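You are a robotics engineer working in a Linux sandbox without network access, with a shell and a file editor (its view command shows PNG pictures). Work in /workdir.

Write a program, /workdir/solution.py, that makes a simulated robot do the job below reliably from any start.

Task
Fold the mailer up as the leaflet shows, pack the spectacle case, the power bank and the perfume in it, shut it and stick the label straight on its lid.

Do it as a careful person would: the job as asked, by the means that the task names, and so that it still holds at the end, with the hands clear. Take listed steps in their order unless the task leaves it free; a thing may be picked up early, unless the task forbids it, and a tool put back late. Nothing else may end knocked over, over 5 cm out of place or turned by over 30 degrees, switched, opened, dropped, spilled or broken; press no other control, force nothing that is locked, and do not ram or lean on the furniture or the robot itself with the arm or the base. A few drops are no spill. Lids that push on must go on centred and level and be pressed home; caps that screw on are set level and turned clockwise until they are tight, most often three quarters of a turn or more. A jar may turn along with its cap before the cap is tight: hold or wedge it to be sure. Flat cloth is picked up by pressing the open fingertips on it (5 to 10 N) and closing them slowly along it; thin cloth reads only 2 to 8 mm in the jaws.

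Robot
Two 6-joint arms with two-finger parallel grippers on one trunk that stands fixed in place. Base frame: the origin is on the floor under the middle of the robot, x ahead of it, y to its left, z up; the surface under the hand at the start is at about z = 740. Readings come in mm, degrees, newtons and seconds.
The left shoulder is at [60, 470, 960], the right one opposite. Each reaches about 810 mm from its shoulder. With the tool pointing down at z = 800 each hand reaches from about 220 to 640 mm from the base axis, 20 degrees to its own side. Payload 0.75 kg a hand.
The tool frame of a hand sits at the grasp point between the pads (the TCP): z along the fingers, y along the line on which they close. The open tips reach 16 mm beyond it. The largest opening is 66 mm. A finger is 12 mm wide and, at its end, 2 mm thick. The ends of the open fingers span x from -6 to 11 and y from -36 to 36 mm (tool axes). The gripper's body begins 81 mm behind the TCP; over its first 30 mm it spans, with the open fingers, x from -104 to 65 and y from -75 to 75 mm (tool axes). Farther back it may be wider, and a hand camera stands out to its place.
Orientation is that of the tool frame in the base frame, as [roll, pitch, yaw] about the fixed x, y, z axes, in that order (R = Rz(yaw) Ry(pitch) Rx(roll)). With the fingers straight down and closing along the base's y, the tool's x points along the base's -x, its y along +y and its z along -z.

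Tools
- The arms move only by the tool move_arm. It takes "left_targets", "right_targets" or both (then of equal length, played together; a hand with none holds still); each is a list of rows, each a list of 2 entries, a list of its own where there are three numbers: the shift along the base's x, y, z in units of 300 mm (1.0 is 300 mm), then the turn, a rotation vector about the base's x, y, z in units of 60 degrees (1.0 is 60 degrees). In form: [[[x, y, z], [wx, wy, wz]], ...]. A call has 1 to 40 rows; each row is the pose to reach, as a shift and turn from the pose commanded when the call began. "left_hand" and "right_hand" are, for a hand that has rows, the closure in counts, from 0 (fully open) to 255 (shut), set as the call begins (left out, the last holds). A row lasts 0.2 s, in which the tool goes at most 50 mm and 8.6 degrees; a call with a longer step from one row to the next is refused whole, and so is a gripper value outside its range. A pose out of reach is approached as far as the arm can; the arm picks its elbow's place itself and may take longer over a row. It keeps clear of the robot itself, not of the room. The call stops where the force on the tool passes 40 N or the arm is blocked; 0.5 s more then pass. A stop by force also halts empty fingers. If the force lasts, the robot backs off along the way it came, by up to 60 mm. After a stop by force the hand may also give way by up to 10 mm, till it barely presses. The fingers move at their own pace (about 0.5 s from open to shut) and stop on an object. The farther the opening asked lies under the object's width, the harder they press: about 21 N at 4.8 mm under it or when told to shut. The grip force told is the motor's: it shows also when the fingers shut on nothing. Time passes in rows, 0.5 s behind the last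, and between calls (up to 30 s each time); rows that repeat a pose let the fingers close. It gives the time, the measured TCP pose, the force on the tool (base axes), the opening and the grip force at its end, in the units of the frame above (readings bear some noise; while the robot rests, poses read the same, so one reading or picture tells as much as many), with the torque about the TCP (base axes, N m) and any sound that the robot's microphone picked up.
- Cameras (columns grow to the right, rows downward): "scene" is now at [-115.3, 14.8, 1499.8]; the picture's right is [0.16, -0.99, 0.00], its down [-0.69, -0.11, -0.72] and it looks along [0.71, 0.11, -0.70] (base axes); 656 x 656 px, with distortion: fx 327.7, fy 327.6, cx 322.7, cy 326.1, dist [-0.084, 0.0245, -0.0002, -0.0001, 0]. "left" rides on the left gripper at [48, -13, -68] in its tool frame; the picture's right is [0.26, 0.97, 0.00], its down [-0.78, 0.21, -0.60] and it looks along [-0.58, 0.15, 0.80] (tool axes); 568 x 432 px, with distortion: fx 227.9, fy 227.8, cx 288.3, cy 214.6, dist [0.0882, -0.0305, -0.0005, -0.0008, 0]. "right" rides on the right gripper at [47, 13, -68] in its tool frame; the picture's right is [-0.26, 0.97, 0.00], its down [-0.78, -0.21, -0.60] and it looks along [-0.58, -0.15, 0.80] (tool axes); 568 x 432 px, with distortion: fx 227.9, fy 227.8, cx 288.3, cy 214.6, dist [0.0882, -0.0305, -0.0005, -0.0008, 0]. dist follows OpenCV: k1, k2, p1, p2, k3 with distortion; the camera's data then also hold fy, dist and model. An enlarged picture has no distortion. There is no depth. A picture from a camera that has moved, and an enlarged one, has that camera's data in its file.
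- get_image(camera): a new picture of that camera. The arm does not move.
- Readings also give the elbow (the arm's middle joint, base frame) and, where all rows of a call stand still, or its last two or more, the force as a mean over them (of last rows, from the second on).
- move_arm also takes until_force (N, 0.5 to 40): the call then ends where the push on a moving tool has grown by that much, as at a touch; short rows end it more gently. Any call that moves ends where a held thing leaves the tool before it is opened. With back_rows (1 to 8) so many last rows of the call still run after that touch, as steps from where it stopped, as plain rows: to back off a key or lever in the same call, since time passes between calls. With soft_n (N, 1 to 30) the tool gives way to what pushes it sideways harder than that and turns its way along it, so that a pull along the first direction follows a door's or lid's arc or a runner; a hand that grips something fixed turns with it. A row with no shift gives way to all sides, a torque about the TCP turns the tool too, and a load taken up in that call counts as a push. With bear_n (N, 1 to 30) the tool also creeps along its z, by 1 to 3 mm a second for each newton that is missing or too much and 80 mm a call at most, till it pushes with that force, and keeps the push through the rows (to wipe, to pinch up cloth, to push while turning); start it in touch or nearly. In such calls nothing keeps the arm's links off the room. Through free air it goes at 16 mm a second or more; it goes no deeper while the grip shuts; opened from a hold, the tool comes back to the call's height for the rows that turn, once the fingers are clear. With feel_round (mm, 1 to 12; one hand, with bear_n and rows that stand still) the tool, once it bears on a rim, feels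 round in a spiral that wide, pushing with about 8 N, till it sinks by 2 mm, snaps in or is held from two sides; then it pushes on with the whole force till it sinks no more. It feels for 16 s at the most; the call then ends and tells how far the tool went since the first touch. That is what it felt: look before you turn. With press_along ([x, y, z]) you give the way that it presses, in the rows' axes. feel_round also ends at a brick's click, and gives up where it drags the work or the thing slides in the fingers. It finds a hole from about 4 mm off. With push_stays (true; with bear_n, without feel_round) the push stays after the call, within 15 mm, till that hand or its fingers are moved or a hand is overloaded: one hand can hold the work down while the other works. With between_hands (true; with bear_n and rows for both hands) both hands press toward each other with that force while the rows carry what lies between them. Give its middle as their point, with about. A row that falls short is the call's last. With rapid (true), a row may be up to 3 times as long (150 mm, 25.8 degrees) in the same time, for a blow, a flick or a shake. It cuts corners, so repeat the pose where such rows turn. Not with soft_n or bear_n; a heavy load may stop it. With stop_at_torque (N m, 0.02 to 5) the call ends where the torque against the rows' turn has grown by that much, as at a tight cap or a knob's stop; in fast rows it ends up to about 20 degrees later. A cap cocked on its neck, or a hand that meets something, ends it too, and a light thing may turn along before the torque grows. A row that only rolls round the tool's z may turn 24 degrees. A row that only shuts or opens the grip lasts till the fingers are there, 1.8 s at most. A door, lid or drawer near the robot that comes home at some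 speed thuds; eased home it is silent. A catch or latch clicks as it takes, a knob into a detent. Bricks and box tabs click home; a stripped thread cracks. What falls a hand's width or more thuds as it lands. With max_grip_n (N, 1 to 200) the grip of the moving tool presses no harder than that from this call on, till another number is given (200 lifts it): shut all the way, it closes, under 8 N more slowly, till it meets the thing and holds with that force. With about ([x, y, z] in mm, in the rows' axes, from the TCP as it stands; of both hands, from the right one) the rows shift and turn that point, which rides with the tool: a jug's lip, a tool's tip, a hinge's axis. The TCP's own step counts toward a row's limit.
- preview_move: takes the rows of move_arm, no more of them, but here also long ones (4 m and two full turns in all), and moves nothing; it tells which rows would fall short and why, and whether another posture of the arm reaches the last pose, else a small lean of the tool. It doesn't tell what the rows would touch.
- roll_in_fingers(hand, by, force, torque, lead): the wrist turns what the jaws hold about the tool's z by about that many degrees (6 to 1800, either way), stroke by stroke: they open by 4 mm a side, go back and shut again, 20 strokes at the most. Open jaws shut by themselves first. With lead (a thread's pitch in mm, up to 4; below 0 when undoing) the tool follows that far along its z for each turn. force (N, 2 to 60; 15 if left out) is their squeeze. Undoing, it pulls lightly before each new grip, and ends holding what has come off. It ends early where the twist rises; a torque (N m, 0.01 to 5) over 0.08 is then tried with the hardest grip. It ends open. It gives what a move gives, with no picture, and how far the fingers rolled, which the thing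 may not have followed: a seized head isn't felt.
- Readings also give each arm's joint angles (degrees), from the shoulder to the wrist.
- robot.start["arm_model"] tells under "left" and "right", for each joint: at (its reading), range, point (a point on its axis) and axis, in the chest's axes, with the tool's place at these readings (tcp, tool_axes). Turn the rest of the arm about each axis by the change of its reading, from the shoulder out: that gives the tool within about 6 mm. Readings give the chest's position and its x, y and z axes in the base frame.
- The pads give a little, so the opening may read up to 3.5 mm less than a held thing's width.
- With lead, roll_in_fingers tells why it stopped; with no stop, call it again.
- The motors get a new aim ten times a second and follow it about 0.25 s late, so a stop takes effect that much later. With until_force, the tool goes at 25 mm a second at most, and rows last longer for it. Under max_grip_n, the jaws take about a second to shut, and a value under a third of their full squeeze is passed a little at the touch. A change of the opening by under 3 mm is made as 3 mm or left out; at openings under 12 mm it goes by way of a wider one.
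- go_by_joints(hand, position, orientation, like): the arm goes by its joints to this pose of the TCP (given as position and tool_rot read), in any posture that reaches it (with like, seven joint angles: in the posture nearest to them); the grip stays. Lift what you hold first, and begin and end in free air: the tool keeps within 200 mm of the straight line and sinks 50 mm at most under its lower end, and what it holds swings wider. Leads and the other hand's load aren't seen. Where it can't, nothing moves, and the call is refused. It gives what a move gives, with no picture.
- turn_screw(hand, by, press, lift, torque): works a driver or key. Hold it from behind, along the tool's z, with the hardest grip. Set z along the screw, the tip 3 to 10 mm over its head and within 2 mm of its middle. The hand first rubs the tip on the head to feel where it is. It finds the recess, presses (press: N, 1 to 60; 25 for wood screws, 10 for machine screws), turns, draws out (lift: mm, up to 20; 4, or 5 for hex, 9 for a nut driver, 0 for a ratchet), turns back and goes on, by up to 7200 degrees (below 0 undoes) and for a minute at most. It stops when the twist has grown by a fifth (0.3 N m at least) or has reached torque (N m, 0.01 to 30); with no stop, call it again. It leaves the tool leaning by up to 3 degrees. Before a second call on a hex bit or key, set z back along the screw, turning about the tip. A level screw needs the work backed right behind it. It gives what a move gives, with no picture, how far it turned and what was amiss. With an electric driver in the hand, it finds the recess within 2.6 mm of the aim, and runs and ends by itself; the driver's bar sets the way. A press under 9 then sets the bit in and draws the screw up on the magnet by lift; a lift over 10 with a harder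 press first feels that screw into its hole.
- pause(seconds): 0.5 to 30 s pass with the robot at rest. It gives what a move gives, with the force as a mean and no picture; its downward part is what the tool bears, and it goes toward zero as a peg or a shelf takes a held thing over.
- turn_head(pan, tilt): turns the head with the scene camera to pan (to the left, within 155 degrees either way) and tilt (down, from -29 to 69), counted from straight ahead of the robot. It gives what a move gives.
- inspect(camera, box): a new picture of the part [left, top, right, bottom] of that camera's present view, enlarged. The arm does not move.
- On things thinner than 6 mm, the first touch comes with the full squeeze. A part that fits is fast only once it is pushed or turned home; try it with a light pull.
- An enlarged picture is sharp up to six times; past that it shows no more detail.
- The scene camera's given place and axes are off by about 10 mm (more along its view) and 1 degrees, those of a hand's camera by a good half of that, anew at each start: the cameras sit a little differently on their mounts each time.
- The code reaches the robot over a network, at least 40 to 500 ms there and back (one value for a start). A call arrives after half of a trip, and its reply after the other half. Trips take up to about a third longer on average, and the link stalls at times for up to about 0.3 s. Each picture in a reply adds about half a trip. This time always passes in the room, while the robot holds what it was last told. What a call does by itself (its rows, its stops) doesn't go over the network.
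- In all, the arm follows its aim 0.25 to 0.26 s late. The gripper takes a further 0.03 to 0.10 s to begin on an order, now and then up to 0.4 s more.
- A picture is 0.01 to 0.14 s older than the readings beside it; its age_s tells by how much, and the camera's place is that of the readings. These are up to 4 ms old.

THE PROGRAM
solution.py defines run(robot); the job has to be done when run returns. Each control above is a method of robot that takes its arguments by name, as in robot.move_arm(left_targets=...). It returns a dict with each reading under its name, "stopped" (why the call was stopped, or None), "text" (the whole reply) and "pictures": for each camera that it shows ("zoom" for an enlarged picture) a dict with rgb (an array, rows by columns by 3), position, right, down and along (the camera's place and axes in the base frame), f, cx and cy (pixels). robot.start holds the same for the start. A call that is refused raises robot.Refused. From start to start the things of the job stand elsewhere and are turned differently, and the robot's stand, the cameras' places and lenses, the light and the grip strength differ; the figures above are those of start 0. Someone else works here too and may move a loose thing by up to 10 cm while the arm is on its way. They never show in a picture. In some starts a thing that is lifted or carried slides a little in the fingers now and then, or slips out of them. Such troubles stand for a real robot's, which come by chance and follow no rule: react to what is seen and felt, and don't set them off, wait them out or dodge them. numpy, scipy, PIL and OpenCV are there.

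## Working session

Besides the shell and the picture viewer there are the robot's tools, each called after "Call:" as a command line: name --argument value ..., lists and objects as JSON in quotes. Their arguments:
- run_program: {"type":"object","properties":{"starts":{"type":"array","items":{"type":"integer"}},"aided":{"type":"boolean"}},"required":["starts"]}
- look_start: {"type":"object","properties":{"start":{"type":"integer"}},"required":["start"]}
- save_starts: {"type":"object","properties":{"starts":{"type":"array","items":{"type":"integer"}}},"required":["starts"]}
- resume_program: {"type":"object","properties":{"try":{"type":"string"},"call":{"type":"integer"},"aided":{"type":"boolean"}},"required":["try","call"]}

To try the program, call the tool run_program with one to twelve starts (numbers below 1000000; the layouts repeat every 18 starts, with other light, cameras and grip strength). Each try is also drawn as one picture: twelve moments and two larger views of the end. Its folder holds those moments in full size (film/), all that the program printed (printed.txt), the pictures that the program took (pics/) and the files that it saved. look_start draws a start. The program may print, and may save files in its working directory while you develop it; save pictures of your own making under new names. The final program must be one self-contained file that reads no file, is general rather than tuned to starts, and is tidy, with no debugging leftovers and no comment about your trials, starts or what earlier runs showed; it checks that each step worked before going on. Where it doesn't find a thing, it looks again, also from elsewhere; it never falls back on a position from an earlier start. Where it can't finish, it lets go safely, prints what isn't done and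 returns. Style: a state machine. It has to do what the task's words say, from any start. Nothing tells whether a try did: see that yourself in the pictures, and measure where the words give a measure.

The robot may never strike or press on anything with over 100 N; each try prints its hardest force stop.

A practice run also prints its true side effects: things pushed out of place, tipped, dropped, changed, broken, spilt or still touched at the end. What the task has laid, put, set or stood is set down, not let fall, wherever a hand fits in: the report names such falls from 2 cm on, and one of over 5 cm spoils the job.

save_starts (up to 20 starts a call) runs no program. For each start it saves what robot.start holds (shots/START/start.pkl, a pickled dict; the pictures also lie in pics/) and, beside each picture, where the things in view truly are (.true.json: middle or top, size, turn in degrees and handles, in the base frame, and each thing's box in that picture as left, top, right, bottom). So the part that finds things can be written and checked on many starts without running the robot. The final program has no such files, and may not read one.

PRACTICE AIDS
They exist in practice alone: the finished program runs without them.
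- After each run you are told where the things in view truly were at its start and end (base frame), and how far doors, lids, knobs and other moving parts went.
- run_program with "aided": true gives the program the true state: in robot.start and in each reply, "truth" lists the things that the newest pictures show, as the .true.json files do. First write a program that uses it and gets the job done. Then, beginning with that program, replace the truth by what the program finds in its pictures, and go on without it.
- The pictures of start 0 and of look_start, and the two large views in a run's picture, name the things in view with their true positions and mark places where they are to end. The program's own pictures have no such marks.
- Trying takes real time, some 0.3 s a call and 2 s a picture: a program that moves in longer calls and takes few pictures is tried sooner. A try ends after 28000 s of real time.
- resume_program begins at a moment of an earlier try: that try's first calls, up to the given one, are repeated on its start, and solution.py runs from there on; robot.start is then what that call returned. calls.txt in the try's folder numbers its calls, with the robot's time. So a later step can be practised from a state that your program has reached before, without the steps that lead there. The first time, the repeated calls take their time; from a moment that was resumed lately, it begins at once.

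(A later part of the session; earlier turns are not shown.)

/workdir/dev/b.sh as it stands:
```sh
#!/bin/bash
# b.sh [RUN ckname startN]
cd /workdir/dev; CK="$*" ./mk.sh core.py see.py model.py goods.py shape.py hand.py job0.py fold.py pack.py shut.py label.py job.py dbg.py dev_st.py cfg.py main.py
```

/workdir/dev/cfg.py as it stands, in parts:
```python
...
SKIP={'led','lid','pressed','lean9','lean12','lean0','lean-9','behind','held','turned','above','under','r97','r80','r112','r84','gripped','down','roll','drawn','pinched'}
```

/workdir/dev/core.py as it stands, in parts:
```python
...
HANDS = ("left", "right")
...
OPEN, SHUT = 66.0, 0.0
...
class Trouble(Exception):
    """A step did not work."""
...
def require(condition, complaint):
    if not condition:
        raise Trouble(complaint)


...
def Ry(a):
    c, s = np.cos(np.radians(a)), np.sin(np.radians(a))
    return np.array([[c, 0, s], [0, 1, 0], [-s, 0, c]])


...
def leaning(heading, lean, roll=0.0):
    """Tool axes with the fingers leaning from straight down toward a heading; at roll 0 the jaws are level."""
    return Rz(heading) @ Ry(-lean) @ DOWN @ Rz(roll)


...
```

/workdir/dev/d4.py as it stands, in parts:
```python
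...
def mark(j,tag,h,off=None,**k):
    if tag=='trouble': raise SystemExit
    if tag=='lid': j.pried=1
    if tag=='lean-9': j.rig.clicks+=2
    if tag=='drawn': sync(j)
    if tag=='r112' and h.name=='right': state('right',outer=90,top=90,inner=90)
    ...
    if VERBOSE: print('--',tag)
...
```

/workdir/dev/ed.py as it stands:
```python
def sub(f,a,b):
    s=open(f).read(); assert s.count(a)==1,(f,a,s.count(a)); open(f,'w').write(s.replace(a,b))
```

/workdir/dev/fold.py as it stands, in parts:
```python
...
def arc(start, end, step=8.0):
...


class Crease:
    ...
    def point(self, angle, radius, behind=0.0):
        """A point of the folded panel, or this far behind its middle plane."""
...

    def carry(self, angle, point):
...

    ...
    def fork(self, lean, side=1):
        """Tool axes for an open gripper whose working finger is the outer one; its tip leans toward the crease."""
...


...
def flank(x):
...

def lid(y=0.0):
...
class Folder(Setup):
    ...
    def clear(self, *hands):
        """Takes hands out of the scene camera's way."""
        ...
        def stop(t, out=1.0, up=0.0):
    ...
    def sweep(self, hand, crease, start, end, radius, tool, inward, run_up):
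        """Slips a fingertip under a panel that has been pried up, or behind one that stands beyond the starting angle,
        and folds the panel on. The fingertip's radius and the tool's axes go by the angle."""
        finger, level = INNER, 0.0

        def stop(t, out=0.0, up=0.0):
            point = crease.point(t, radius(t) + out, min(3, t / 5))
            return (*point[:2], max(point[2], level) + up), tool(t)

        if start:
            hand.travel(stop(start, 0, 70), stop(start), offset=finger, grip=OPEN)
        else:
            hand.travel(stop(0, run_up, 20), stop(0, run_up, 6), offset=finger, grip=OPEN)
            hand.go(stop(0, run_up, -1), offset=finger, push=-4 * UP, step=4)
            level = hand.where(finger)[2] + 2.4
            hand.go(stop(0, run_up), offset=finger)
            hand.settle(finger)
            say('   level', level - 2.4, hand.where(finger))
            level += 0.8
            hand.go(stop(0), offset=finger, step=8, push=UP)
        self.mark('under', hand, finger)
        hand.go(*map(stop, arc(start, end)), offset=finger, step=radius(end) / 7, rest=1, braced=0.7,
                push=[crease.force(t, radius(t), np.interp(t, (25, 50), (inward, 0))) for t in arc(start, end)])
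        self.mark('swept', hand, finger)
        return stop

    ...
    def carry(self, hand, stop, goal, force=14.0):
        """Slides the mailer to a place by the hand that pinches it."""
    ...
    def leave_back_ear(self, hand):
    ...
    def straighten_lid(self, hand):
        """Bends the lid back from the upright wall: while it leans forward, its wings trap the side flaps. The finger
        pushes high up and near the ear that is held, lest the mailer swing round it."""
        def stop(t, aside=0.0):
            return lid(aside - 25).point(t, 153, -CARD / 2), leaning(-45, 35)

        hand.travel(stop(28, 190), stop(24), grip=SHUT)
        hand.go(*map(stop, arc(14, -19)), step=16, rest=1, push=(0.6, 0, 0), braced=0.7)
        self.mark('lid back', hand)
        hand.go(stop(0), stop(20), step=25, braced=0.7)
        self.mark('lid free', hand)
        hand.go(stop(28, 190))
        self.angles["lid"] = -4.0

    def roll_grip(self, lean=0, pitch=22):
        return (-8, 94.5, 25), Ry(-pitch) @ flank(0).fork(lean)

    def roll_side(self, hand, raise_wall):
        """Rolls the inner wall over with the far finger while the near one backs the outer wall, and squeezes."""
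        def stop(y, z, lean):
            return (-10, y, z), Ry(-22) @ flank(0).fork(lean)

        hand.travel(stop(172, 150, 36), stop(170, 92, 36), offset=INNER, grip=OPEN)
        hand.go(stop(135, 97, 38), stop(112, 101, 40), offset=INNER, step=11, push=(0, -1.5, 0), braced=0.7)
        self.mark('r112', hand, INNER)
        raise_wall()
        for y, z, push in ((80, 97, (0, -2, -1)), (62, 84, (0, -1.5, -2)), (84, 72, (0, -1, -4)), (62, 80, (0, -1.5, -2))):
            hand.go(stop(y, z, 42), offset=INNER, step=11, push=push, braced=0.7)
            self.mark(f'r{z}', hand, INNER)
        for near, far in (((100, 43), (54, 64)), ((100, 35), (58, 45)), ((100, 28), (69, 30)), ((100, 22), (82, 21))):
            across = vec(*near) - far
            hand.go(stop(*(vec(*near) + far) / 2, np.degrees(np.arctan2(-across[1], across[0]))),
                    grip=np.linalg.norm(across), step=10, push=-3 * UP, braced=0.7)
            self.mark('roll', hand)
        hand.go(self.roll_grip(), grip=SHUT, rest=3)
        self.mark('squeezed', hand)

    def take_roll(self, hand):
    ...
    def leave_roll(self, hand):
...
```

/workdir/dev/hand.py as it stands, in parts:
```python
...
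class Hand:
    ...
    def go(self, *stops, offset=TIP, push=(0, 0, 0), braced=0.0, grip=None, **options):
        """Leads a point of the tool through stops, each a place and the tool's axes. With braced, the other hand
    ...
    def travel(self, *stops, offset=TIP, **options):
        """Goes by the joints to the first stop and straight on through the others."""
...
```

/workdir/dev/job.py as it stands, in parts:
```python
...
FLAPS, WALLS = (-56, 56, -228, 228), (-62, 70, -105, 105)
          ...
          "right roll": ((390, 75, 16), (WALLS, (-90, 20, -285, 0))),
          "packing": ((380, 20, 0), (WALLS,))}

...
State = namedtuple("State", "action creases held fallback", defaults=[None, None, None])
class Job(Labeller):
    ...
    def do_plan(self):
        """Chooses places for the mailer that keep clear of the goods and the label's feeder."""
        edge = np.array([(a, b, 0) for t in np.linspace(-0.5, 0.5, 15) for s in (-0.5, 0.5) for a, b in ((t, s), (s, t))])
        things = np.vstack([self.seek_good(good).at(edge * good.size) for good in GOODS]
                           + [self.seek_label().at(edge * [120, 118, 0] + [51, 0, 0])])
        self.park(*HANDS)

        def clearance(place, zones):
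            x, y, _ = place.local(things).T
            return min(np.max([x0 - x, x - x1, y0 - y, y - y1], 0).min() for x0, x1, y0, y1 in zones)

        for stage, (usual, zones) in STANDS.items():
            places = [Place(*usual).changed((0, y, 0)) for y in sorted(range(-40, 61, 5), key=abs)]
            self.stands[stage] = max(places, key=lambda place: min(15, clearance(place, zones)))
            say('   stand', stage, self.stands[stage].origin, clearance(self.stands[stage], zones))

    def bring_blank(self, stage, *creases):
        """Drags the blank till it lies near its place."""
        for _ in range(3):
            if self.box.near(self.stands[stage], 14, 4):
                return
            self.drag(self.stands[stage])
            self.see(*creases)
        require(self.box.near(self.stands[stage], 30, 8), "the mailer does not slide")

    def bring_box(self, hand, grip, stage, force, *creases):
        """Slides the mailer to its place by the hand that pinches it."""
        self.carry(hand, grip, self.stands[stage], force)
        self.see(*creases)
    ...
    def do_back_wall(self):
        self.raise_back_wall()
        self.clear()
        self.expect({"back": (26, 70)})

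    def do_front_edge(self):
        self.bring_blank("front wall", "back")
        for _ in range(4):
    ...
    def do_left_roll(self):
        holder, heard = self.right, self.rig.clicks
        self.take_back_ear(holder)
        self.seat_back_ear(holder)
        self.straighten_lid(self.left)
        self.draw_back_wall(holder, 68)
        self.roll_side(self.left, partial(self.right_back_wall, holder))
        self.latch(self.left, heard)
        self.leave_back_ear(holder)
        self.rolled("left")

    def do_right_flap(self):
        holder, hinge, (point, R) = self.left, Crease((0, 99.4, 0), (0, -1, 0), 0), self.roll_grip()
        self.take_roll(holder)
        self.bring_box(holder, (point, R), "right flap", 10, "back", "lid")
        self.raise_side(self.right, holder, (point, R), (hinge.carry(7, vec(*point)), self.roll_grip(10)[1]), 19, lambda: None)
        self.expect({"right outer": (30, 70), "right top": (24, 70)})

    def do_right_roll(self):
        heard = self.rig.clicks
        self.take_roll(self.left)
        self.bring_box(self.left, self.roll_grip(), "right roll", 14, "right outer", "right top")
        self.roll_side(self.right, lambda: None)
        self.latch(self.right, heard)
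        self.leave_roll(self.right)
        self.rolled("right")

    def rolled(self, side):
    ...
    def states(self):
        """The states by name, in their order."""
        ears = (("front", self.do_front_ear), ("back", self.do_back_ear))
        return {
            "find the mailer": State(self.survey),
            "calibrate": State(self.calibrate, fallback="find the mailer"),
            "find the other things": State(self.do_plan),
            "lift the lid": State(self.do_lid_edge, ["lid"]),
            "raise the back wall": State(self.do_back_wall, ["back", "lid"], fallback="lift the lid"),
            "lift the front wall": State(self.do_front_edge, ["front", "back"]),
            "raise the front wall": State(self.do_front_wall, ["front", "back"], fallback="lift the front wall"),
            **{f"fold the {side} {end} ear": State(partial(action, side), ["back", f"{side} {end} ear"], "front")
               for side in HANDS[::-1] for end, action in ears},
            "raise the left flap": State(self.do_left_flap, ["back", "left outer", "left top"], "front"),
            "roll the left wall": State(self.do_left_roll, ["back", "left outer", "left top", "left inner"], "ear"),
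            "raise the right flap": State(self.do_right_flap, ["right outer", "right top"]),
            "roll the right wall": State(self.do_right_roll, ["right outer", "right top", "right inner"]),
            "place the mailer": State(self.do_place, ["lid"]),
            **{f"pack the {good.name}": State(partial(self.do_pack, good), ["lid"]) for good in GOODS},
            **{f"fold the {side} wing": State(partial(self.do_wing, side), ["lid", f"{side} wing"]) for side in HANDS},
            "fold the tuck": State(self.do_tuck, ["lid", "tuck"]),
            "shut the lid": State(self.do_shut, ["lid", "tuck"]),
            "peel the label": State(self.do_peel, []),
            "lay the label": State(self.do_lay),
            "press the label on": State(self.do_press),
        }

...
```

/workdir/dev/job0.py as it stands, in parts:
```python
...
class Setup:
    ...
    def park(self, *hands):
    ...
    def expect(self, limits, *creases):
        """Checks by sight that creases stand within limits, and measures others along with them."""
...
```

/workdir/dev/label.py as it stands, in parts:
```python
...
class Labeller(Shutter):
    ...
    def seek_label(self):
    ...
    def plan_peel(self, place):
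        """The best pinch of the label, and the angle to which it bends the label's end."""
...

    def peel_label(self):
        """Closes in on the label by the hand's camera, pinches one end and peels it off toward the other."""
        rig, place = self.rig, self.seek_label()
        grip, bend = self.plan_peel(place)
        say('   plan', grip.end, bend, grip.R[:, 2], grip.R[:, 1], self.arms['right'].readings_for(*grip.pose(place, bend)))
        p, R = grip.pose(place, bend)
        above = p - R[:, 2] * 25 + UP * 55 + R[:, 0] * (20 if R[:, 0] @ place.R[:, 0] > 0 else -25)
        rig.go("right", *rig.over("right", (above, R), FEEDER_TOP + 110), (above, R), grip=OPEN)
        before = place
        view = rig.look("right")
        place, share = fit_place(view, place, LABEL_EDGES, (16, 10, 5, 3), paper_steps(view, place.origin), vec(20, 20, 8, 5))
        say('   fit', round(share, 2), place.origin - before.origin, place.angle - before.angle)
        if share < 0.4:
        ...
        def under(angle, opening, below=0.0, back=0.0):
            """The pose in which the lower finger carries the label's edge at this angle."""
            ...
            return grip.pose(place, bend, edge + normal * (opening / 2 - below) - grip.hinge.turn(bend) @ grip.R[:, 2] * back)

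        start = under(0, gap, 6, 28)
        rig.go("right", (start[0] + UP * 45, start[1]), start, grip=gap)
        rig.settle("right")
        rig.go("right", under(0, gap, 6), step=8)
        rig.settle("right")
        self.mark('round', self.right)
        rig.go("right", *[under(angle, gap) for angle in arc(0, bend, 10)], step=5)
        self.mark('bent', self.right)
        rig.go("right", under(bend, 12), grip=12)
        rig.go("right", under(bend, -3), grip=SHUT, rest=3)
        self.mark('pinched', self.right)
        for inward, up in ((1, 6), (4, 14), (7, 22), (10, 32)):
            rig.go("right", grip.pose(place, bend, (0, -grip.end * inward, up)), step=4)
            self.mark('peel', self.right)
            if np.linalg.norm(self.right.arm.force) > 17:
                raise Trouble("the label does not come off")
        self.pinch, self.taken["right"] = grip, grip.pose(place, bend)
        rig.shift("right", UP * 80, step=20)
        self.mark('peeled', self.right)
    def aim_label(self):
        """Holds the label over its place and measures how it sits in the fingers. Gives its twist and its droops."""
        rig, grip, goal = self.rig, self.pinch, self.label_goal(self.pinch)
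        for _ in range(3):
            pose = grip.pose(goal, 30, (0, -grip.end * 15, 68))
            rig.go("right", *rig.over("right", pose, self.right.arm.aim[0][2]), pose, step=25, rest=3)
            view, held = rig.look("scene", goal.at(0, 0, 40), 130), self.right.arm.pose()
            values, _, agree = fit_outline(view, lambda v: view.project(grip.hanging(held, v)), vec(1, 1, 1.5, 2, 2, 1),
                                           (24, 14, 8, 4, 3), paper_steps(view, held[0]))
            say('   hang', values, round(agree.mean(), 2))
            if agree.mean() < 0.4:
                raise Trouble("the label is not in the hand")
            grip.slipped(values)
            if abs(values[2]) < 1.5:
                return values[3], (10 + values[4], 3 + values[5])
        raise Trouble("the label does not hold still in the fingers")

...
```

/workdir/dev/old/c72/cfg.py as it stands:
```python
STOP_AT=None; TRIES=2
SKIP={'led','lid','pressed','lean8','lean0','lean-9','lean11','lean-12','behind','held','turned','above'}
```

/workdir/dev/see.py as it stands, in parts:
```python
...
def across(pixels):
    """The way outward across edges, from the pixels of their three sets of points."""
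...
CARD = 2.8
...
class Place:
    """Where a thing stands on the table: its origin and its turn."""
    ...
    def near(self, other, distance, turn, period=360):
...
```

```bash
cd /workdir/dev && python3 - <<'E'
from ed import sub
sub('fold.py','''    def roll_grip(self, lean=0, pitch=22):
        return (-8, 94.5, 25), Ry(-pitch) @ flank(0).fork(lean)
''','''    def roll_grip(self, lean=0):
        return (-4.5, 94.5, 25), Ry(-19.5) @ flank(0).fork(lean)
''')
sub('fold.py','''        def stop(y, z, lean):
            return (-10, y, z), Ry(-22) @ flank(0).fork(lean)
''','''        def stop(y, z, lean, x=-10, pitch=22):
            return (x, y, z), Ry(-pitch) @ flank(0).fork(lean)
''')
sub('fold.py','''np.degrees(np.arctan2(-across[1], across[0]))),
''','''np.degrees(np.arctan2(-across[1], across[0])), -6, 20),
''')
sub('fold.py','''            return lid(aside - 25).point(t, 153, -CARD / 2), leaning(-45, 35)
''','''            return lid(aside).point(t, 153, -CARD / 2), leaning(-30, 42, 30)
''')
sub('fold.py','''The finger
        pushes high up and near the ear that is held, lest the mailer swing round it."""''','''The finger
        pushes high up, lest the mailer swing round the ear that is held."""''')
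sub('fold.py','hand.travel(stop(28, 190), stop(24), grip=SHUT)','hand.travel(stop(28, 165), stop(24), grip=SHUT)')
sub('fold.py','hand.go(stop(28, 190))','hand.go(stop(28, 165))')
sub('job.py','''        self.leave_back_ear(holder)
        self.rolled("left")
''','''        self.leave_back_ear(holder)
        self.leave_roll(self.left)
        self.rolled("left")
''')
sub('job.py','''        self.take_roll(holder)
        self.bring_box(holder, (point, R), "right flap", 10, "back", "lid")
''','''        self.clear()
        self.expect({"left outer": (80, 100)}, "back", "lid")
        self.take_roll(holder)
        self.bring_box(holder, (point, R), "right flap", 10, "back", "lid")
''')
sub('job.py','''        self.take_roll(self.left)
        self.carry(self.left, self.roll_grip(), self.stands["packing"], 4)
        self.leave_roll(self.left)
        self.clear()
        self.expect({"left outer": (80, 100), "right outer": (80, 100)}, "lid")
        self.park(*HANDS)
''','''        for _ in range(3):
            self.take_roll(self.left)
            self.carry(self.left, self.roll_grip(), self.stands["packing"], 4)
            self.leave_roll(self.left)
            self.clear()
            self.expect({"left outer": (80, 100), "right outer": (80, 100)}, "lid")
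            if self.box.near(self.stands["packing"], 10, 3):
                break
        self.park(*HANDS)
''')
sub('job.py','"packing": ((380, 20, 0), (WALLS,))','"packing": ((368, 40, 0), (WALLS,))')
sub('job.py','''        self.park(*HANDS)
        self.peel_label()
''','''        """Peels the label off, unless the feeder is empty because the hand has it already."""
        self.park(*HANDS)
        try:
            place = self.seek_label()
        except Trouble:
            if "right" in self.taken:
                return
            raise
        self.taken.pop("right", None)
        self.peel_label(place)
''')
sub('job.py','"lay the label": State(self.do_lay),','"lay the label": State(self.do_lay, fallback="peel the label"),')
sub('label.py','''    def peel_label(self):
        """Closes in on the label by the hand's camera, pinches one end and peels it off toward the other."""
        rig, place = self.rig, self.seek_label()
        grip, bend = self.plan_peel(place)
''','''    def peel_label(self, place):
        """Closes in on the label by the hand's camera, pinches one end and peels it off toward the other."""
        rig, (grip, bend) = self.rig, self.plan_peel(place)
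''')
sub('label.py','''        rig.go("right", *[under(angle, gap) for angle in arc(0, bend, 10)], step=5)
        self.mark('bent', self.right)
        rig.go("right", under(bend, 12), grip=12)
        rig.go("right", under(bend, -3), grip=SHUT, rest=3)
''','''        rig.go("right", *[under(angle, 12) for angle in arc(0, bend - 10, 10)], step=5, grip=12)
        self.mark('bent', self.right)
        rig.go("right", under(bend - 10, -3), grip=SHUT, rest=3)
''')
sub('label.py','''            if agree.mean() < 0.4:
                raise Trouble("the label is not in the hand")
''','''            require(agree.mean() > 0.4 and abs(values[2]) < 18 and abs(values[3]) < 20, "the label is not in the hand")
''')
E
grep -n "roll_grip(" *.py | grep -v "^e[0-9]\|^t[0-9]" | cut -c1-160 | head -30; ./b.sh; python3 d4.py foot | tail -40
```

```text
fold.py:369:    def roll_grip(self, lean=0):
fold.py:389:        hand.go(self.roll_grip(), grip=SHUT, rest=3)
fold.py:394:            point, R = self.roll_grip()
fold.py:402:        point, R = self.roll_grip()
fold.py:413:                hand.go(self.roll_grip(), grip=20, rest=1)
fold.py:414:                hand.go(self.roll_grip(lean), turn=3)
fold.py:416:                hand.go(self.roll_grip(angle), grip=SHUT, rest=2, turn=3, push=-down * UP)
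fold.py:419:                    hand.go(self.roll_grip(), turn=3, push=-8 * UP)
job.py:129:        holder, hinge, (point, R) = self.left, Crease((0, 99.4, 0), (0, -1, 0), 0), self.roll_grip()
job.py:134:        self.raise_side(self.right, holder, (point, R), (hinge.carry(7, vec(*point)), self.roll_grip(10)[1]), 19, lambda: None)
job.py:140:        self.bring_box(self.left, self.roll_grip(), "right roll", 14, "right outer", "right top")
job.py:153:            self.carry(self.left, self.roll_grip(), self.stands["packing"], 4)
steer_tuck:1810 r n=11 [ -5. -95.  66.] [ 44.  30. 103.  52.  32.  92.] r.lid/cam=1 r.wing/cam=1
   miss [-0.  0. -0.] [-0.  0. -0.]
   miss [ 0.  0. -0.] [-0.  0. -0.]
   miss [-0.  0. -0.] [-0.  0. -0.]
   miss [ 0.  0. -0.] [-0.  0. -0.]
   miss [ 0.  0. -0.] [-0.  0. -0.]
   miss [ 0.  0. -0.] [-0.  0. -0.]
   miss [ 0.  0. -0.] [ 0.  0. -0.]
   miss [ 0.  0. -0.] [ 0.  0. -0.]
   miss [0. 0. 0.] [ 0.  0. -0.]
   miss [ 0.  0. -0.] [ 0.  0. -0.]
   miss [0. 0. 0.] [ 0.  0. -0.]
## peel the label
rows 1872 calls 280
('lift the lid', 'right', 820) (222, 36)
('lift the lid', 'right', 770) (202, 44)
('lift the lid', 'left', 820) (167, 278)
('raise the back wall', 'right', 820) (197, 17)
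('raise the back wall', 'right', 770) (151, -55)
('raise the back wall', 'left', 820) (228, 234)
('lift the front wall', 'right', 820) (191, 111)
('raise the front wall', 'right', 820) (191, 111)
('fold the right front ear', 'left', 820) (179, -34)
('fold the right front ear', 'right', 820) (222, -67)
('fold the right back ear', 'left', 820) (179, -34)
('fold the right back ear', 'right', 820) (243, 27)
('fold the right back ear', 'right', 770) (188, 53)
('fold the left front ear', 'right', 820) (179, -34)
('fold the left front ear', 'left', 820) (222, -117)
('fold the left back ear', 'right', 820) (179, -34)
('fold the left back ear', 'left', 820) (243, 29)
('fold the left back ear', 'left', 770) (188, 56)
('raise the left flap', 'right', 820) (179, -28)
('raise the left flap', 'left', 820) (344, 25)
('raise the left flap', 'left', 770) (275, -32)
('roll the left wall', 'right', 820) (176, -28)
('roll the left wall', 'left', 820) (285, -38)
('raise the right flap', 'right', 820) (344, 25)
('raise the right flap', 'right', 770) (275, 12)
('roll the right wall', 'right', 820) (285, -38)
```

```bash
cd /workdir/dev && python3 d4.py | grep -v "miss\|dragged\|pry\|level" | cut -c1-170 | tail -75
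```

```text
## lift the lid
drag:1198 r n=14 [  40. -140.    5.] [ 43.  38.  94.  12.  38. -46.] feeder=-6
## raise the back wall
## lift the front wall
drag:1198 r n=16 [  24. -140.    5.] [ 41.  39.  92.   6.  37. -22.] feeder=2
hold:982 r n=18 [ 40. -50.  11.] [38. 49. 76. 39. 43. 53.] r.wing/block=0
## raise the front wall
sweep:1274 r n=24 [ 40. -50.   4.] [38. 50. 76. 39. 42. 52.] r.wing/block=3
## fold the right front ear
fold_front_ear:1355 r n=14 [-69. -67.  30.] [ 50.  34. 101.  30.  30. -63.] feeder=2
## fold the right back ear
fold_back_ear:1374 r n=19 [  77. -126.   20.] [35. 40. 93. 30. 24.  9.] feeder=-14
## fold the left front ear
## fold the left back ear
## raise the left flap
raise_side:1399 l n=7 [-10. 212.  23.] [ 20.  38.  98.  46.  51. -28.] items=-6
raise_side:1408 l n=24 [-13.  30.  85.] [44. 34. 91. 44. 40. -5.] other=18
raise_side:1408 r n=24 [-59. -43.  23.] [ 56.  34. 101.  19.  22. 146.] other=18
## roll the left wall
straighten_lid:1467 l n=12 [108.   0. 210.] [ 50.  37.  64.  -5.  38. -23.] l.tuck/cam=-6
draw_back_wall:1431 r n=6 [ 35. -98.  22.] [  52.   39.   88.  -16.   49. -102.] r.lid/cam=-11 r.tuck/wrist=4 r.wing/cam=-10
roll_side:1491 l n=2 [-6. 79. 40.] [49. 34. 98.  2. 24. 28.] l.lid/block=4 l.inner/rail=-9 l.wing/block=3
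latch:1521 l n=3 [-4. 94. 25.] [ 55.  41.  86. -27.  47.  58.] other=20 l.lid/block=-1 l.inner/rail=-12 l.wing/block=0
latch:1524 l n=4 [-4. 94. 25.] [ 52.  38.  92. -20.  36.  51.] l.lid/block=0 l.inner/rail=-14 l.wing/block=0
## raise the right flap
carry:1389 l n=8 [-5. 94. 25.] [ 50.  25. 119. -34.  33.  94.] l.lid/block=-4 l.tuck/block=2 l.inner/finger=-6 l.wing/block=2 r.lid/block=-6 r.tuck/block=-1
raise_side:1398 l n=4 [-5. 98. 25.] [ 47.  21. 127. -42.  19.  99.] l.inner/finger=-6 l.wing/block=3
raise_side:1399 r n=10 [ -10. -212.   23.] [ 33.  46.  82.  44.  50. -11.] feeder=-0
raise_side:1403 l n=3 [-5. 94. 25.] [ 50.  25. 119. -34.  33.  94.] l.wing/block=5
raise_side:1408 r n=24 [-16. -30.  84.] [55. 46. 71. 30. 31. 12.] other=19
raise_side:1408 l n=24 [-5. 95. 25.] [ 50.  25. 119. -34.  33.  94.] other=17
## roll the right wall
carry:1389 l n=3 [-4. 94. 25.] [ 55.  29. 109. -30.  39.  94.] l.wing/block=-2
roll_side:1482 r n=6 [  -3. -198.   73.] [ 31.  30. 105.  67.  32. -47.] feeder=2
latch:1519 r n=4 [ -4. -94.  25.] [54. 43. 81. -8. 35. 42.] r.wing/block=3
latch:1521 r n=4 [ -4. -95.  25.] [ 60.  52.  65. -24.  58.  57.] other=15 r.lid/block=4
## place the mailer
## pack the power bank
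## pack the perfume
## pack the spectacle case
## fold the left wing
fold_wing:1757 l n=4 [ 70.  61. 122.] [  24.   34.  105.   92.   57. -135.] l.wing/rail=1
## fold the right wing
fold_wing:1757 r n=4 [ 70. -61. 122.] [  34.   39.   94.   95.   51. -129.] r.wing/rail=1
## fold the tuck
## shut the lid
steer_tuck:1810 r n=11 [ -5. -95.  66.] [ 44.  30. 103.  52.  32.  92.] r.lid/cam=1 r.wing/cam=1
## peel the label
rows 1872 calls 280
```

```bash
cd /workdir/dev && (time python3 d5.py "K=dict(xs=(-12,12),ys=(-40,-12,12,40,70),ts=(-4,4),errs=(3,6));P=(368,40,0);sweep('shut',P,Job.do_shut,lid=-7,tuck=44,**K);sweep('tuck',P,Job.do_tuck,lid=-7,**K);[sweep('wing'+s,P,lambda j:j.do_wing(s),lid=-7,**K) for s in HANDS]" ) 2>&1 | cut -c1-400 & (python3 d5.py "K=dict(xs=(-20,20),ys=(-55,-25,0,40,75),ts=(-6,6),errs=(3,));U={k:v[0] for k,v in STANDS.items()};sweep('lroll',U['left side'],Job.do_left_roll,back=34,**K);sweep('rflap',U['right flap'],Job.do_right_flap,**K);sweep('rroll',U['right roll'],Job.do_right_roll,**K)" | cut -c1-500); wait
```

```text
shut (368, 40, 0) 40 bad 8 {('l:steer_tuck:1803', -12, -40): 2, ('l:steer_tuck:1803', 12, -40): 4, ('l:steer_tuck:1803', 12, -12): 2} {}
tuck (368, 40, 0) 40 bad 0 {} {}
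wingleft (368, 40, 0) 40 bad 6 {('r:hold:982', -12, 70): 2, ('r:hold:982', 12, 70): 4} {}
wingright (368, 40, 0) 40 bad 0 {} {}

real	0m24.157s
user	0m23.755s
sys	0m0.111s
python3.13: can't open file '/workdir/d5.py': [Errno 2] No such file or directory
```

```bash
cd /workdir/dev && (python3 d5.py "K=dict(xs=(-10,10),ys=(-25,-10,10,25,40),ts=(-4,4),errs=(3,6,8));P=(364,55,0);sweep('shut',P,Job.do_shut,lid=-7,tuck=44,**K);sweep('tuck',P,Job.do_tuck,lid=-7,**K);[sweep('wing'+s,P,lambda j:j.do_wing(s),lid=-7,**K) for s in HANDS]
for x,y in ((380,20),(354,45),(354,65),(374,45),(374,65)):
  j=dry_job(Job,x,y,0); out=[]
  for g in GOODS:
    for side,pitch in g.holds:
      put=j.slot_pose(g,side,pitch); P=[put]+j.way_in(g,put); out.append((round(min(j.arms['left'].room(*p) for p in P)),round(min(map(off_platform,P)))))
  for end in (-1,1):
    for side in (1,-1):
      g=LabelGrip(end,90,side); P=[g.pose(j.label_goal(g),30,by) for by in (0*UP,vec(0,end*60,100),vec(0,-end*15,68))]; out.append(('L',round(min(j.arms['right'].room(*p) for p in P)),round(min(map(off_platform,P)))))
  print(x,y,out)
" ) 2>&1 | cut -c1-400 & (cd /workdir/dev; python3 d5.py "K=dict(xs=(-20,20),ys=(-55,-25,0,40,75),ts=(-6,6),errs=(3,));U={k:v[0] for k,v in STANDS.items()};sweep('lroll',U['left side'],Job.do_left_roll,back=34,**K);sweep('rflap',U['right flap'],Job.do_right_flap,**K);sweep('rroll',U['right roll'],Job.do_right_roll,**K)" | cut -c1-500); wait; grep -h "stand" ../runs/092_*/out.txt | awk '{print $2,$3,$(NF-2)}' | sort | uniq -c
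```

```text
lroll (390, -5, -16) 20 bad 2 {('r:take_back_ear:1421', 20, 40): 1, ('r:take_back_ear:1421', 20, 75): 1} {}
rflap (390, 125, 16) 20 bad 1 {('r:raise_side:1401', 20, 75): 1} {}
rroll (390, 75, 16) 20 bad 4 {('r:latch:1521', -20, 75): 2, ('r:roll_side:1491', 20, 75): 2} {}
shut (364, 55, 0) 60 bad 0 {} {}
tuck (364, 55, 0) 60 bad 0 {} {}
wingleft (364, 55, 0) 60 bad 0 {} {}
wingright (364, 55, 0) 60 bad 0 {} {}
380 20 [(26, 50), (25, 61), (17, 49), (15, 60), (27, 57), (27, 57), ('L', 32, 111), ('L', 29, 72), ('L', 31, 155), ('L', 23, 116)]
354 45 [(26, 24), (29, 35), (23, 23), (22, 38), (25, 47), (25, 47), ('L', 29, 85), ('L', 29, 46), ('L', 31, 129), ('L', 24, 90)]
354 65 [(24, 24), (27, 35), (26, 23), (25, 38), (24, 47), (24, 47), ('L', 27, 85), ('L', 27, 46), ('L', 30, 129), ('L', 21, 90)]
374 45 [(25, 44), (29, 55), (22, 43), (20, 54), (26, 54), (26, 54), ('L', 30, 105), ('L', 27, 66), ('L', 30, 149), ('L', 21, 110)]
374 65 [(24, 44), (28, 55), (25, 43), (24, 54), (25, 54), (25, 54), ('L', 28, 105), ('L', 25, 66), ('L', 28, 149), ('L', 18, 110)]grep: ../runs/092_*/out.txt: No such file or directory
```

```bash
cd /workdir/dev && sed -i 's/"packing": ((368, 40, 0), (WALLS,))/"packing": ((364, 55, 0), (WALLS,))/' job.py && grep -h "   stand" ../runs/08[2-9]_*/out.txt ../runs/092_*/out.txt | sed 's/[][]/ /g' | awk '{if ($2=="packing") print $2,$4; else print $2,$3,$5}' | sort | uniq -c; grep -n "^## [0-9]* \(place\|roll the left\|peel\)" ../runs/092_start{43,48,53,49}/out.txt | cut -c1-90; ./b.sh 092_start43:12 092_start53:12 092_start48:12 092_start49:23
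```

```text
      1 back wall -5.
     15 back wall 0.
      2 back wall 5.
      1 front wall 0.
     11 front wall 10.
      1 front wall 15.
      2 front wall 25.
      2 front wall 30.
      1 front wall 5.
      1 left side -10.
      1 left side -15.
      2 left side -20.
      1 left side -25.
      3 left side -30.
      7 left side -5.
      1 left side 0.
      2 left side 10.
     18 packing 20.
     17 right flap 125.
      1 right flap 140.
     16 right roll 75.
      2 right roll 85.
../runs/092_start43/out.txt:86:## 12 roll the left wall 596.9 bw=34 fw=90? lbe=94? lfe=90?
../runs/092_start43/out.txt:119:## 13 roll the left wall 697.5 bw=87 fw=82 lbe=90 lfe=86 l
../runs/092_start43/out.txt:171:## 16 place the mailer 855.1 bw=86? fw=89 lbe=90 lfe=90 li
../runs/092_start48/out.txt:88:## 12 roll the left wall 595.7 bw=33 fw=90? lbe=94? lfe=90?
../runs/092_start48/out.txt:134:## 15 place the mailer 724.2 bw=88? fw=84 lbe=90 lfe=90 li
../runs/092_start53/out.txt:87:## 12 roll the left wall 460.5 bw=46 fw=90? lbe=116? lfe=10
../runs/092_start53/out.txt:93:## 13 roll the left wall 475.5 bw=92 fw=90 lbe=88 lfe=106? 
../runs/092_start49/out.txt:94:## 12 roll the left wall 622.6 bw=34 fw=89? lbe=95? lfe=90?
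../runs/092_start49/out.txt:150:## 15 place the mailer 790.3 bw=86? fw=89 lbe=90 lfe=90 li
../runs/092_start49/out.txt:259:## 23 peel the label 1193.4 bw=91? fw=89? lbe=90 lfe=90 li
resume 092_start43 call 302
resume 092_start53 call 298
resume 092_start48 call 324
resume 092_start49 call 638
```

```bash
cd /workdir/dev && cp cfg0.py cfg.py && cat >> cfg.py <<'E'
_r=restore
def restore(j):
    ok=_r(j); j.stands['packing']=Place(364,55,0); return ok
SKIP-={'lean9','lean12','lean0','lean-9','roll','pinched'}
E
./b.sh 092_start43:12 092_start53:12 092_start48:12 092_start49:23; cat cfg.py; grep checkpoint ../runs/092_start{43,53,48}/out.txt | grep " 12 "
```

```text
resume 092_start43 call 302
resume 092_start53 call 298
resume 092_start48 call 324
resume 092_start49 call 638
STOP_AT=None; TRIES=2
SKIP={'led','lid','pressed','lean9','lean12','lean0','lean-9','behind','held','turned','above','under','r97','r80','r112','r84','gripped','down','roll','drawn','pinched'}
_r=restore
def restore(j):
    ok=_r(j); j.stands['packing']=Place(364,55,0); return ok
SKIP-={'lean9','lean12','lean0','lean-9','roll','pinched'}
../runs/092_start43/out.txt:## checkpoint 12 302 596.9
../runs/092_start53/out.txt:## checkpoint 12 298 460.5
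../runs/092_start48/out.txt:## checkpoint 12 324 595.7
```

Call:
resume_program --try "092_start43" --call 302 --aided true

```text
start 43: the program ran to its end; ended at 804 s after 106 calls; force stops 0; side effects: none; picture: runs/093_start43/film.png
truly, at the start (base frame, mm): mailer middle [281.0, 89.0, 741.0], turned -102.0 degrees; spectacle case middle [409.0, 370.0, 753.0], turned 28.0 degrees; mailer inside top [285.0, 88.0, 743.0], turned -102.0 degrees; power bank middle [546.0, 279.0, 750.0], turned -176.0 degrees; perfume middle [550.0, 370.0, 753.0], turned -109.0 degrees; label middle [240.0, -293.0, 815.0], turned -127.0 degrees; mailer right outer wall middle [253.0, -38.0, 741.0], turned to -0.0 degrees (shut 90.0, open 0.0); mailer right back ear middle [343.0, -49.0, 741.0], turned to 0.0 degrees (shut 90.0, open 0.0); mailer right wall top middle [246.0, -73.0, 741.0], turned to 0.0 degrees (shut 90.0, open 0.0); mailer back wall middle [369.0, 70.0, 741.0], turned to -0.0 degrees (shut 90.0, open 0.0); mailer right inner wall middle [239.0, -106.0, 741.0], turned to 0.0 degrees (shut 90.0, open 0.0); mailer front wall middle [193.0, 108.0, 741.0], turned to 0.0 degrees (shut 90.0, open 0.0); mailer right lid wing middle [434.0, -57.0, 741.0], turned to 0.0 degrees (shut 90.0, open 0.0); mailer lid middle [456.0, 51.0, 741.0], turned to -0.0 degrees (shut 90.0, open 0.0); mailer left outer wall middle [308.0, 216.0, 741.0], turned to -0.0 degrees (shut 90.0, open 0.0); mailer left back ear middle [393.0, 188.0, 741.0], turned to 0.0 degrees (shut 90.0, open 0.0)
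truly, at the end (base frame, mm): mailer middle [331.0, -18.0, 779.0], turned -106.0 degrees; spectacle case middle [409.0, 370.0, 753.0], turned 28.0 degrees; mailer inside top [335.0, -19.0, 778.0], turned -106.0 degrees; power bank middle [546.0, 279.0, 750.0], turned -176.0 degrees; perfume middle [550.0, 370.0, 753.0], turned -109.0 degrees; label middle [239.0, -294.0, 815.0], turned -126.0 degrees; label feeder middle [280.0, -324.0, 777.0], turned -126.0 degrees; mailer right inner wall middle [276.0, -209.0, 780.0], turned to 0.1 degrees (shut 90.0, open 0.0); mailer right wall top middle [286.0, -176.0, 780.0], turned to -0.1 degrees (shut 90.0, open 0.0); mailer right front ear middle [295.0, -115.0, 827.0], turned to 70.1 degrees (shut 90.0, open 0.0); mailer right outer wall middle [295.0, -143.0, 780.0], turned to 0.3 degrees (shut 90.0, open 0.0); mailer right back ear middle [375.0, -134.0, 769.0], turned to 79.5 degrees (shut 90.0, open 0.0); mailer left wall top middle [400.0, 110.0, 817.0], turned to 33.2 degrees (shut 90.0, open 0.0); mailer left outer wall middle [378.0, 93.0, 797.0], turned to 47.3 degrees (shut 90.0, open 0.0); mailer left inner wall middle [404.0, 81.0, 832.0], turned to 69.8 degrees (shut 90.0, open 0.0); mailer right lid wing middle [460.0, -170.0, 744.0], turned to 0.1 degrees (shut 90.0, open 0.0)
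truly, parts that move: mailer right outer wall turns from 90 (shut) to 0 (open) degrees: -0 at the start, -1.2 to 1.5 on the way, 0.3 at the end; mailer right back ear turns from 90 (shut) to 0 (open) degrees: 0 at the start, -1.4 to 157.4 on the way, 79.5 at the end; mailer right wall top turns from 90 (shut) to 0 (open) degrees: 0 at the start, -0.1 to 0.3 on the way, -0.1 at the end; mailer back wall turns from 90 (shut) to 0 (open) degrees: -0 at the start, -0 to 100 on the way, 42.6 at the end; mailer right inner wall turns from 90 (shut) to 0 (open) degrees: 0 at the start, 0 to 0.1 on the way, 0.1 at the end; mailer front wall turns from 90 (shut) to 0 (open) degrees: 0 at the start, 0 to 161.5 on the way, 87.2 at the end; mailer right lid wing turns from 90 (shut) to 0 (open) degrees: 0 at the start, 0 to 0.1 on the way, 0.1 at the end; mailer lid turns from 90 (shut) to 0 (open) degrees: -0 at the start, -18.5 to 24.2 on the way, -2.6 at the end
Stopped, as the left wall's tabs do not click. Not done: roll the left wall, raise the right flap, roll the right wall, place the mailer, pack the power bank, pack the perfume, pack the spectacle case, fold the left wing, fold the right wing, fold the tuck, shut the lid, peel the label, lay the label, press the label on.
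```

Call:
resume_program --try "092_start53" --call 298 --aided true

```text
start 53: the program ran to its end; ended at 629 s after 140 calls; force stops 0; side effects: none; picture: runs/094_start53/film.png
truly, at the start (base frame, mm): mailer middle [318.0, -25.0, 741.0], turned -108.0 degrees; spectacle case middle [269.0, 387.0, 753.0], turned 93.0 degrees; mailer inside top [322.0, -26.0, 743.0], turned -108.0 degrees; power bank middle [475.0, 304.0, 750.0], turned -125.0 degrees; perfume middle [415.0, 458.0, 753.0], turned -27.0 degrees; label middle [471.0, -312.0, 815.0], turned -54.0 degrees; mailer front wall middle [233.0, 3.0, 741.0], turned to 0.0 degrees (shut 90.0, open 0.0); mailer right outer wall middle [278.0, -148.0, 741.0], turned to -0.0 degrees (shut 90.0, open 0.0); mailer right front ear middle [196.0, -112.0, 741.0], turned to -0.0 degrees (shut 90.0, open 0.0); mailer back wall middle [405.0, -54.0, 741.0], turned to -0.0 degrees (shut 90.0, open 0.0); mailer right wall top middle [267.0, -182.0, 741.0], turned to 0.0 degrees (shut 90.0, open 0.0); mailer right back ear middle [365.0, -168.0, 741.0], turned to 0.0 degrees (shut 90.0, open 0.0); mailer left outer wall middle [359.0, 98.0, 741.0], turned to -0.0 degrees (shut 90.0, open 0.0); mailer left front ear middle [272.0, 118.0, 741.0], turned to -0.0 degrees (shut 90.0, open 0.0); mailer right inner wall middle [256.0, -214.0, 741.0], turned to 0.0 degrees (shut 90.0, open 0.0); mailer left back ear middle [441.0, 62.0, 741.0], turned to 0.0 degrees (shut 90.0, open 0.0)
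truly, at the end (base frame, mm): mailer middle [398.0, -50.0, 741.0], turned -116.0 degrees; spectacle case middle [269.0, 387.0, 753.0], turned 93.0 degrees; mailer inside top [402.0, -51.0, 743.0], turned -116.0 degrees; power bank middle [475.0, 304.0, 750.0], turned -125.0 degrees; perfume middle [415.0, 458.0, 753.0], turned -27.0 degrees; label middle [471.0, -312.0, 815.0], turned -54.0 degrees; mailer right lid wing middle [481.0, -213.0, 826.0], turned to 1.4 degrees (shut 90.0, open 0.0); label feeder middle [512.0, -283.0, 777.0], turned -54.0 degrees; mailer right inner wall middle [311.0, -229.0, 742.0], turned to -0.0 degrees (shut 90.0, open 0.0); mailer right back ear middle [411.0, -166.0, 781.0], turned to 81.1 degrees (shut 90.0, open 0.0); mailer right wall top middle [326.0, -198.0, 742.0], turned to 0.2 degrees (shut 90.0, open 0.0); mailer right outer wall middle [341.0, -166.0, 742.0], turned to 0.2 degrees (shut 90.0, open 0.0); mailer right front ear middle [317.0, -127.0, 775.0], turned to 66.6 degrees (shut 90.0, open 0.0); mailer lid middle [529.0, -114.0, 825.0], turned to -1.1 degrees (shut 90.0, open 0.0); mailer left wall top middle [459.0, 75.0, 794.0], turned to 40.1 degrees (shut 90.0, open 0.0); mailer tuck flap middle [585.0, -141.0, 883.0], turned to -1.3 degrees (shut 90.0, open 0.0)
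truly, parts that move: mailer front wall turns from 90 (shut) to 0 (open) degrees: 0 at the start, 0 to 161.2 on the way, 82.2 at the end; mailer right outer wall turns from 90 (shut) to 0 (open) degrees: -0 at the start, -0 to 1.3 on the way, 0.2 at the end; mailer right front ear turns from 90 (shut) to 0 (open) degrees: -0 at the start, -77.8 to 156.4 on the way, 66.6 at the end; mailer back wall turns from 90 (shut) to 0 (open) degrees: -0 at the start, -0 to 100.2 on the way, 44.3 at the end; mailer right wall top turns from 90 (shut) to 0 (open) degrees: 0 at the start, 0 to 0.3 on the way, 0.2 at the end; mailer right back ear turns from 90 (shut) to 0 (open) degrees: 0 at the start, -1.4 to 156.1 on the way, 81.1 at the end; mailer left outer wall turns from 90 (shut) to 0 (open) degrees: -0 at the start, -0 to 91.3 on the way, 50.3 at the end; mailer left front ear turns from 90 (shut) to 0 (open) degrees: -0 at the start, -77.8 to 159.5 on the way, 86.2 at the end
Stopped, as the left wall's tabs do not click. Not done: roll the left wall, raise the right flap, roll the right wall, place the mailer, pack the power bank, pack the perfume, pack the spectacle case, fold the left wing, fold the right wing, fold the tuck, shut the lid, peel the label, lay the label, press the label on.
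```

Call:
resume_program --try "092_start49" --call 638 --aided true

```text
start 49: the program ran to its end; ended at 1358 s after 91 calls; force stops 0; side effects: none; picture: runs/095_start49/film.png
truly, at the start (base frame, mm): mailer middle [326.0, -33.0, 741.0], turned -72.0 degrees; spectacle case middle [337.0, 348.0, 753.0], turned 132.0 degrees; mailer inside top [330.0, -32.0, 743.0], turned -72.0 degrees; power bank middle [473.0, 287.0, 750.0], turned -10.0 degrees; perfume middle [461.0, 375.0, 753.0], turned 42.0 degrees; label middle [500.0, -374.0, 815.0], turned -80.0 degrees; mailer front wall middle [241.0, -62.0, 741.0], turned to 0.0 degrees (shut 90.0, open 0.0); mailer right front ear middle [280.0, -177.0, 741.0], turned to -0.0 degrees (shut 90.0, open 0.0); mailer right outer wall middle [368.0, -157.0, 741.0], turned to -0.0 degrees (shut 90.0, open 0.0); mailer back wall middle [413.0, -5.0, 741.0], turned to -0.0 degrees (shut 90.0, open 0.0); mailer left front ear middle [204.0, 53.0, 741.0], turned to -0.0 degrees (shut 90.0, open 0.0); mailer left outer wall middle [285.0, 90.0, 741.0], turned to -0.0 degrees (shut 90.0, open 0.0); mailer right wall top middle [379.0, -190.0, 741.0], turned to 0.0 degrees (shut 90.0, open 0.0); mailer right back ear middle [449.0, -120.0, 741.0], turned to 0.0 degrees (shut 90.0, open 0.0); mailer left wall top middle [274.0, 123.0, 741.0], turned to 0.0 degrees (shut 90.0, open 0.0); mailer left back ear middle [373.0, 110.0, 741.0], turned to 0.0 degrees (shut 90.0, open 0.0)
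truly, at the end (base frame, mm): mailer middle [388.0, 16.0, 741.0], turned -91.0 degrees; spectacle case middle [379.0, 22.0, 780.0], turned -91.0 degrees; mailer inside top [392.0, 16.0, 743.0], turned -91.0 degrees; power bank middle [389.0, 46.0, 753.0], turned 179.0 degrees; perfume middle [388.0, -23.0, 756.0], turned 180.0 degrees; label middle [392.0, 0.0, 804.0], turned -90.0 degrees; label feeder middle [549.0, -365.0, 777.0], turned -80.0 degrees; facecloth middle [353.0, 734.0, 761.0], its own corners [[367.0, 730.0, 742.0], [345.0, 637.0, 743.0], [307.0, 608.0, 744.0], [319.0, 866.0, 743.0]], 29% lying open; mailer left wall top middle [390.0, 111.0, 805.0], turned to 81.9 degrees (shut 90.0, open 0.0); mailer left outer wall middle [390.0, 114.0, 773.0], turned to 89.6 degrees (shut 90.0, open 0.0); mailer left inner wall middle [390.0, 107.0, 774.0], turned to 97.4 degrees (shut 90.0, open 0.0); mailer left lid wing middle [391.0, 101.0, 779.0], turned to 94.2 degrees (shut 90.0, open 0.0); mailer left back ear middle [422.0, 110.0, 771.0], turned to 89.5 degrees (shut 90.0, open 0.0)
truly, parts that move: mailer front wall turns from 90 (shut) to 0 (open) degrees: 0 at the start, 0 to 161.3 on the way, 89.4 at the end; mailer right front ear turns from 90 (shut) to 0 (open) degrees: -0 at the start, -78.1 to 161.9 on the way, 89.5 at the end; mailer right outer wall turns from 90 (shut) to 0 (open) degrees: -0 at the start, -5.7 to 90.4 on the way, 89.6 at the end; mailer back wall turns from 90 (shut) to 0 (open) degrees: -0 at the start, -0 to 97.2 on the way, 90.8 at the end; mailer left front ear turns from 90 (shut) to 0 (open) degrees: -0 at the start, -78.1 to 162.1 on the way, 89.5 at the end; mailer left outer wall turns from 90 (shut) to 0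 (open) degrees: -0 at the start, -1.2 to 90.5 on the way, 89.6 at the end; mailer right wall top turns from 90 (shut) to 0 (open) degrees: 0 at the start, -0.7 to 98.9 on the way, 81.2 at the end; mailer right back ear turns from 90 (shut) to 0 (open) degrees: 0 at the start, -0.4 to 159.3 on the way, 89.5 at the end
The mailer is folded, packed, shut and labelled.
```

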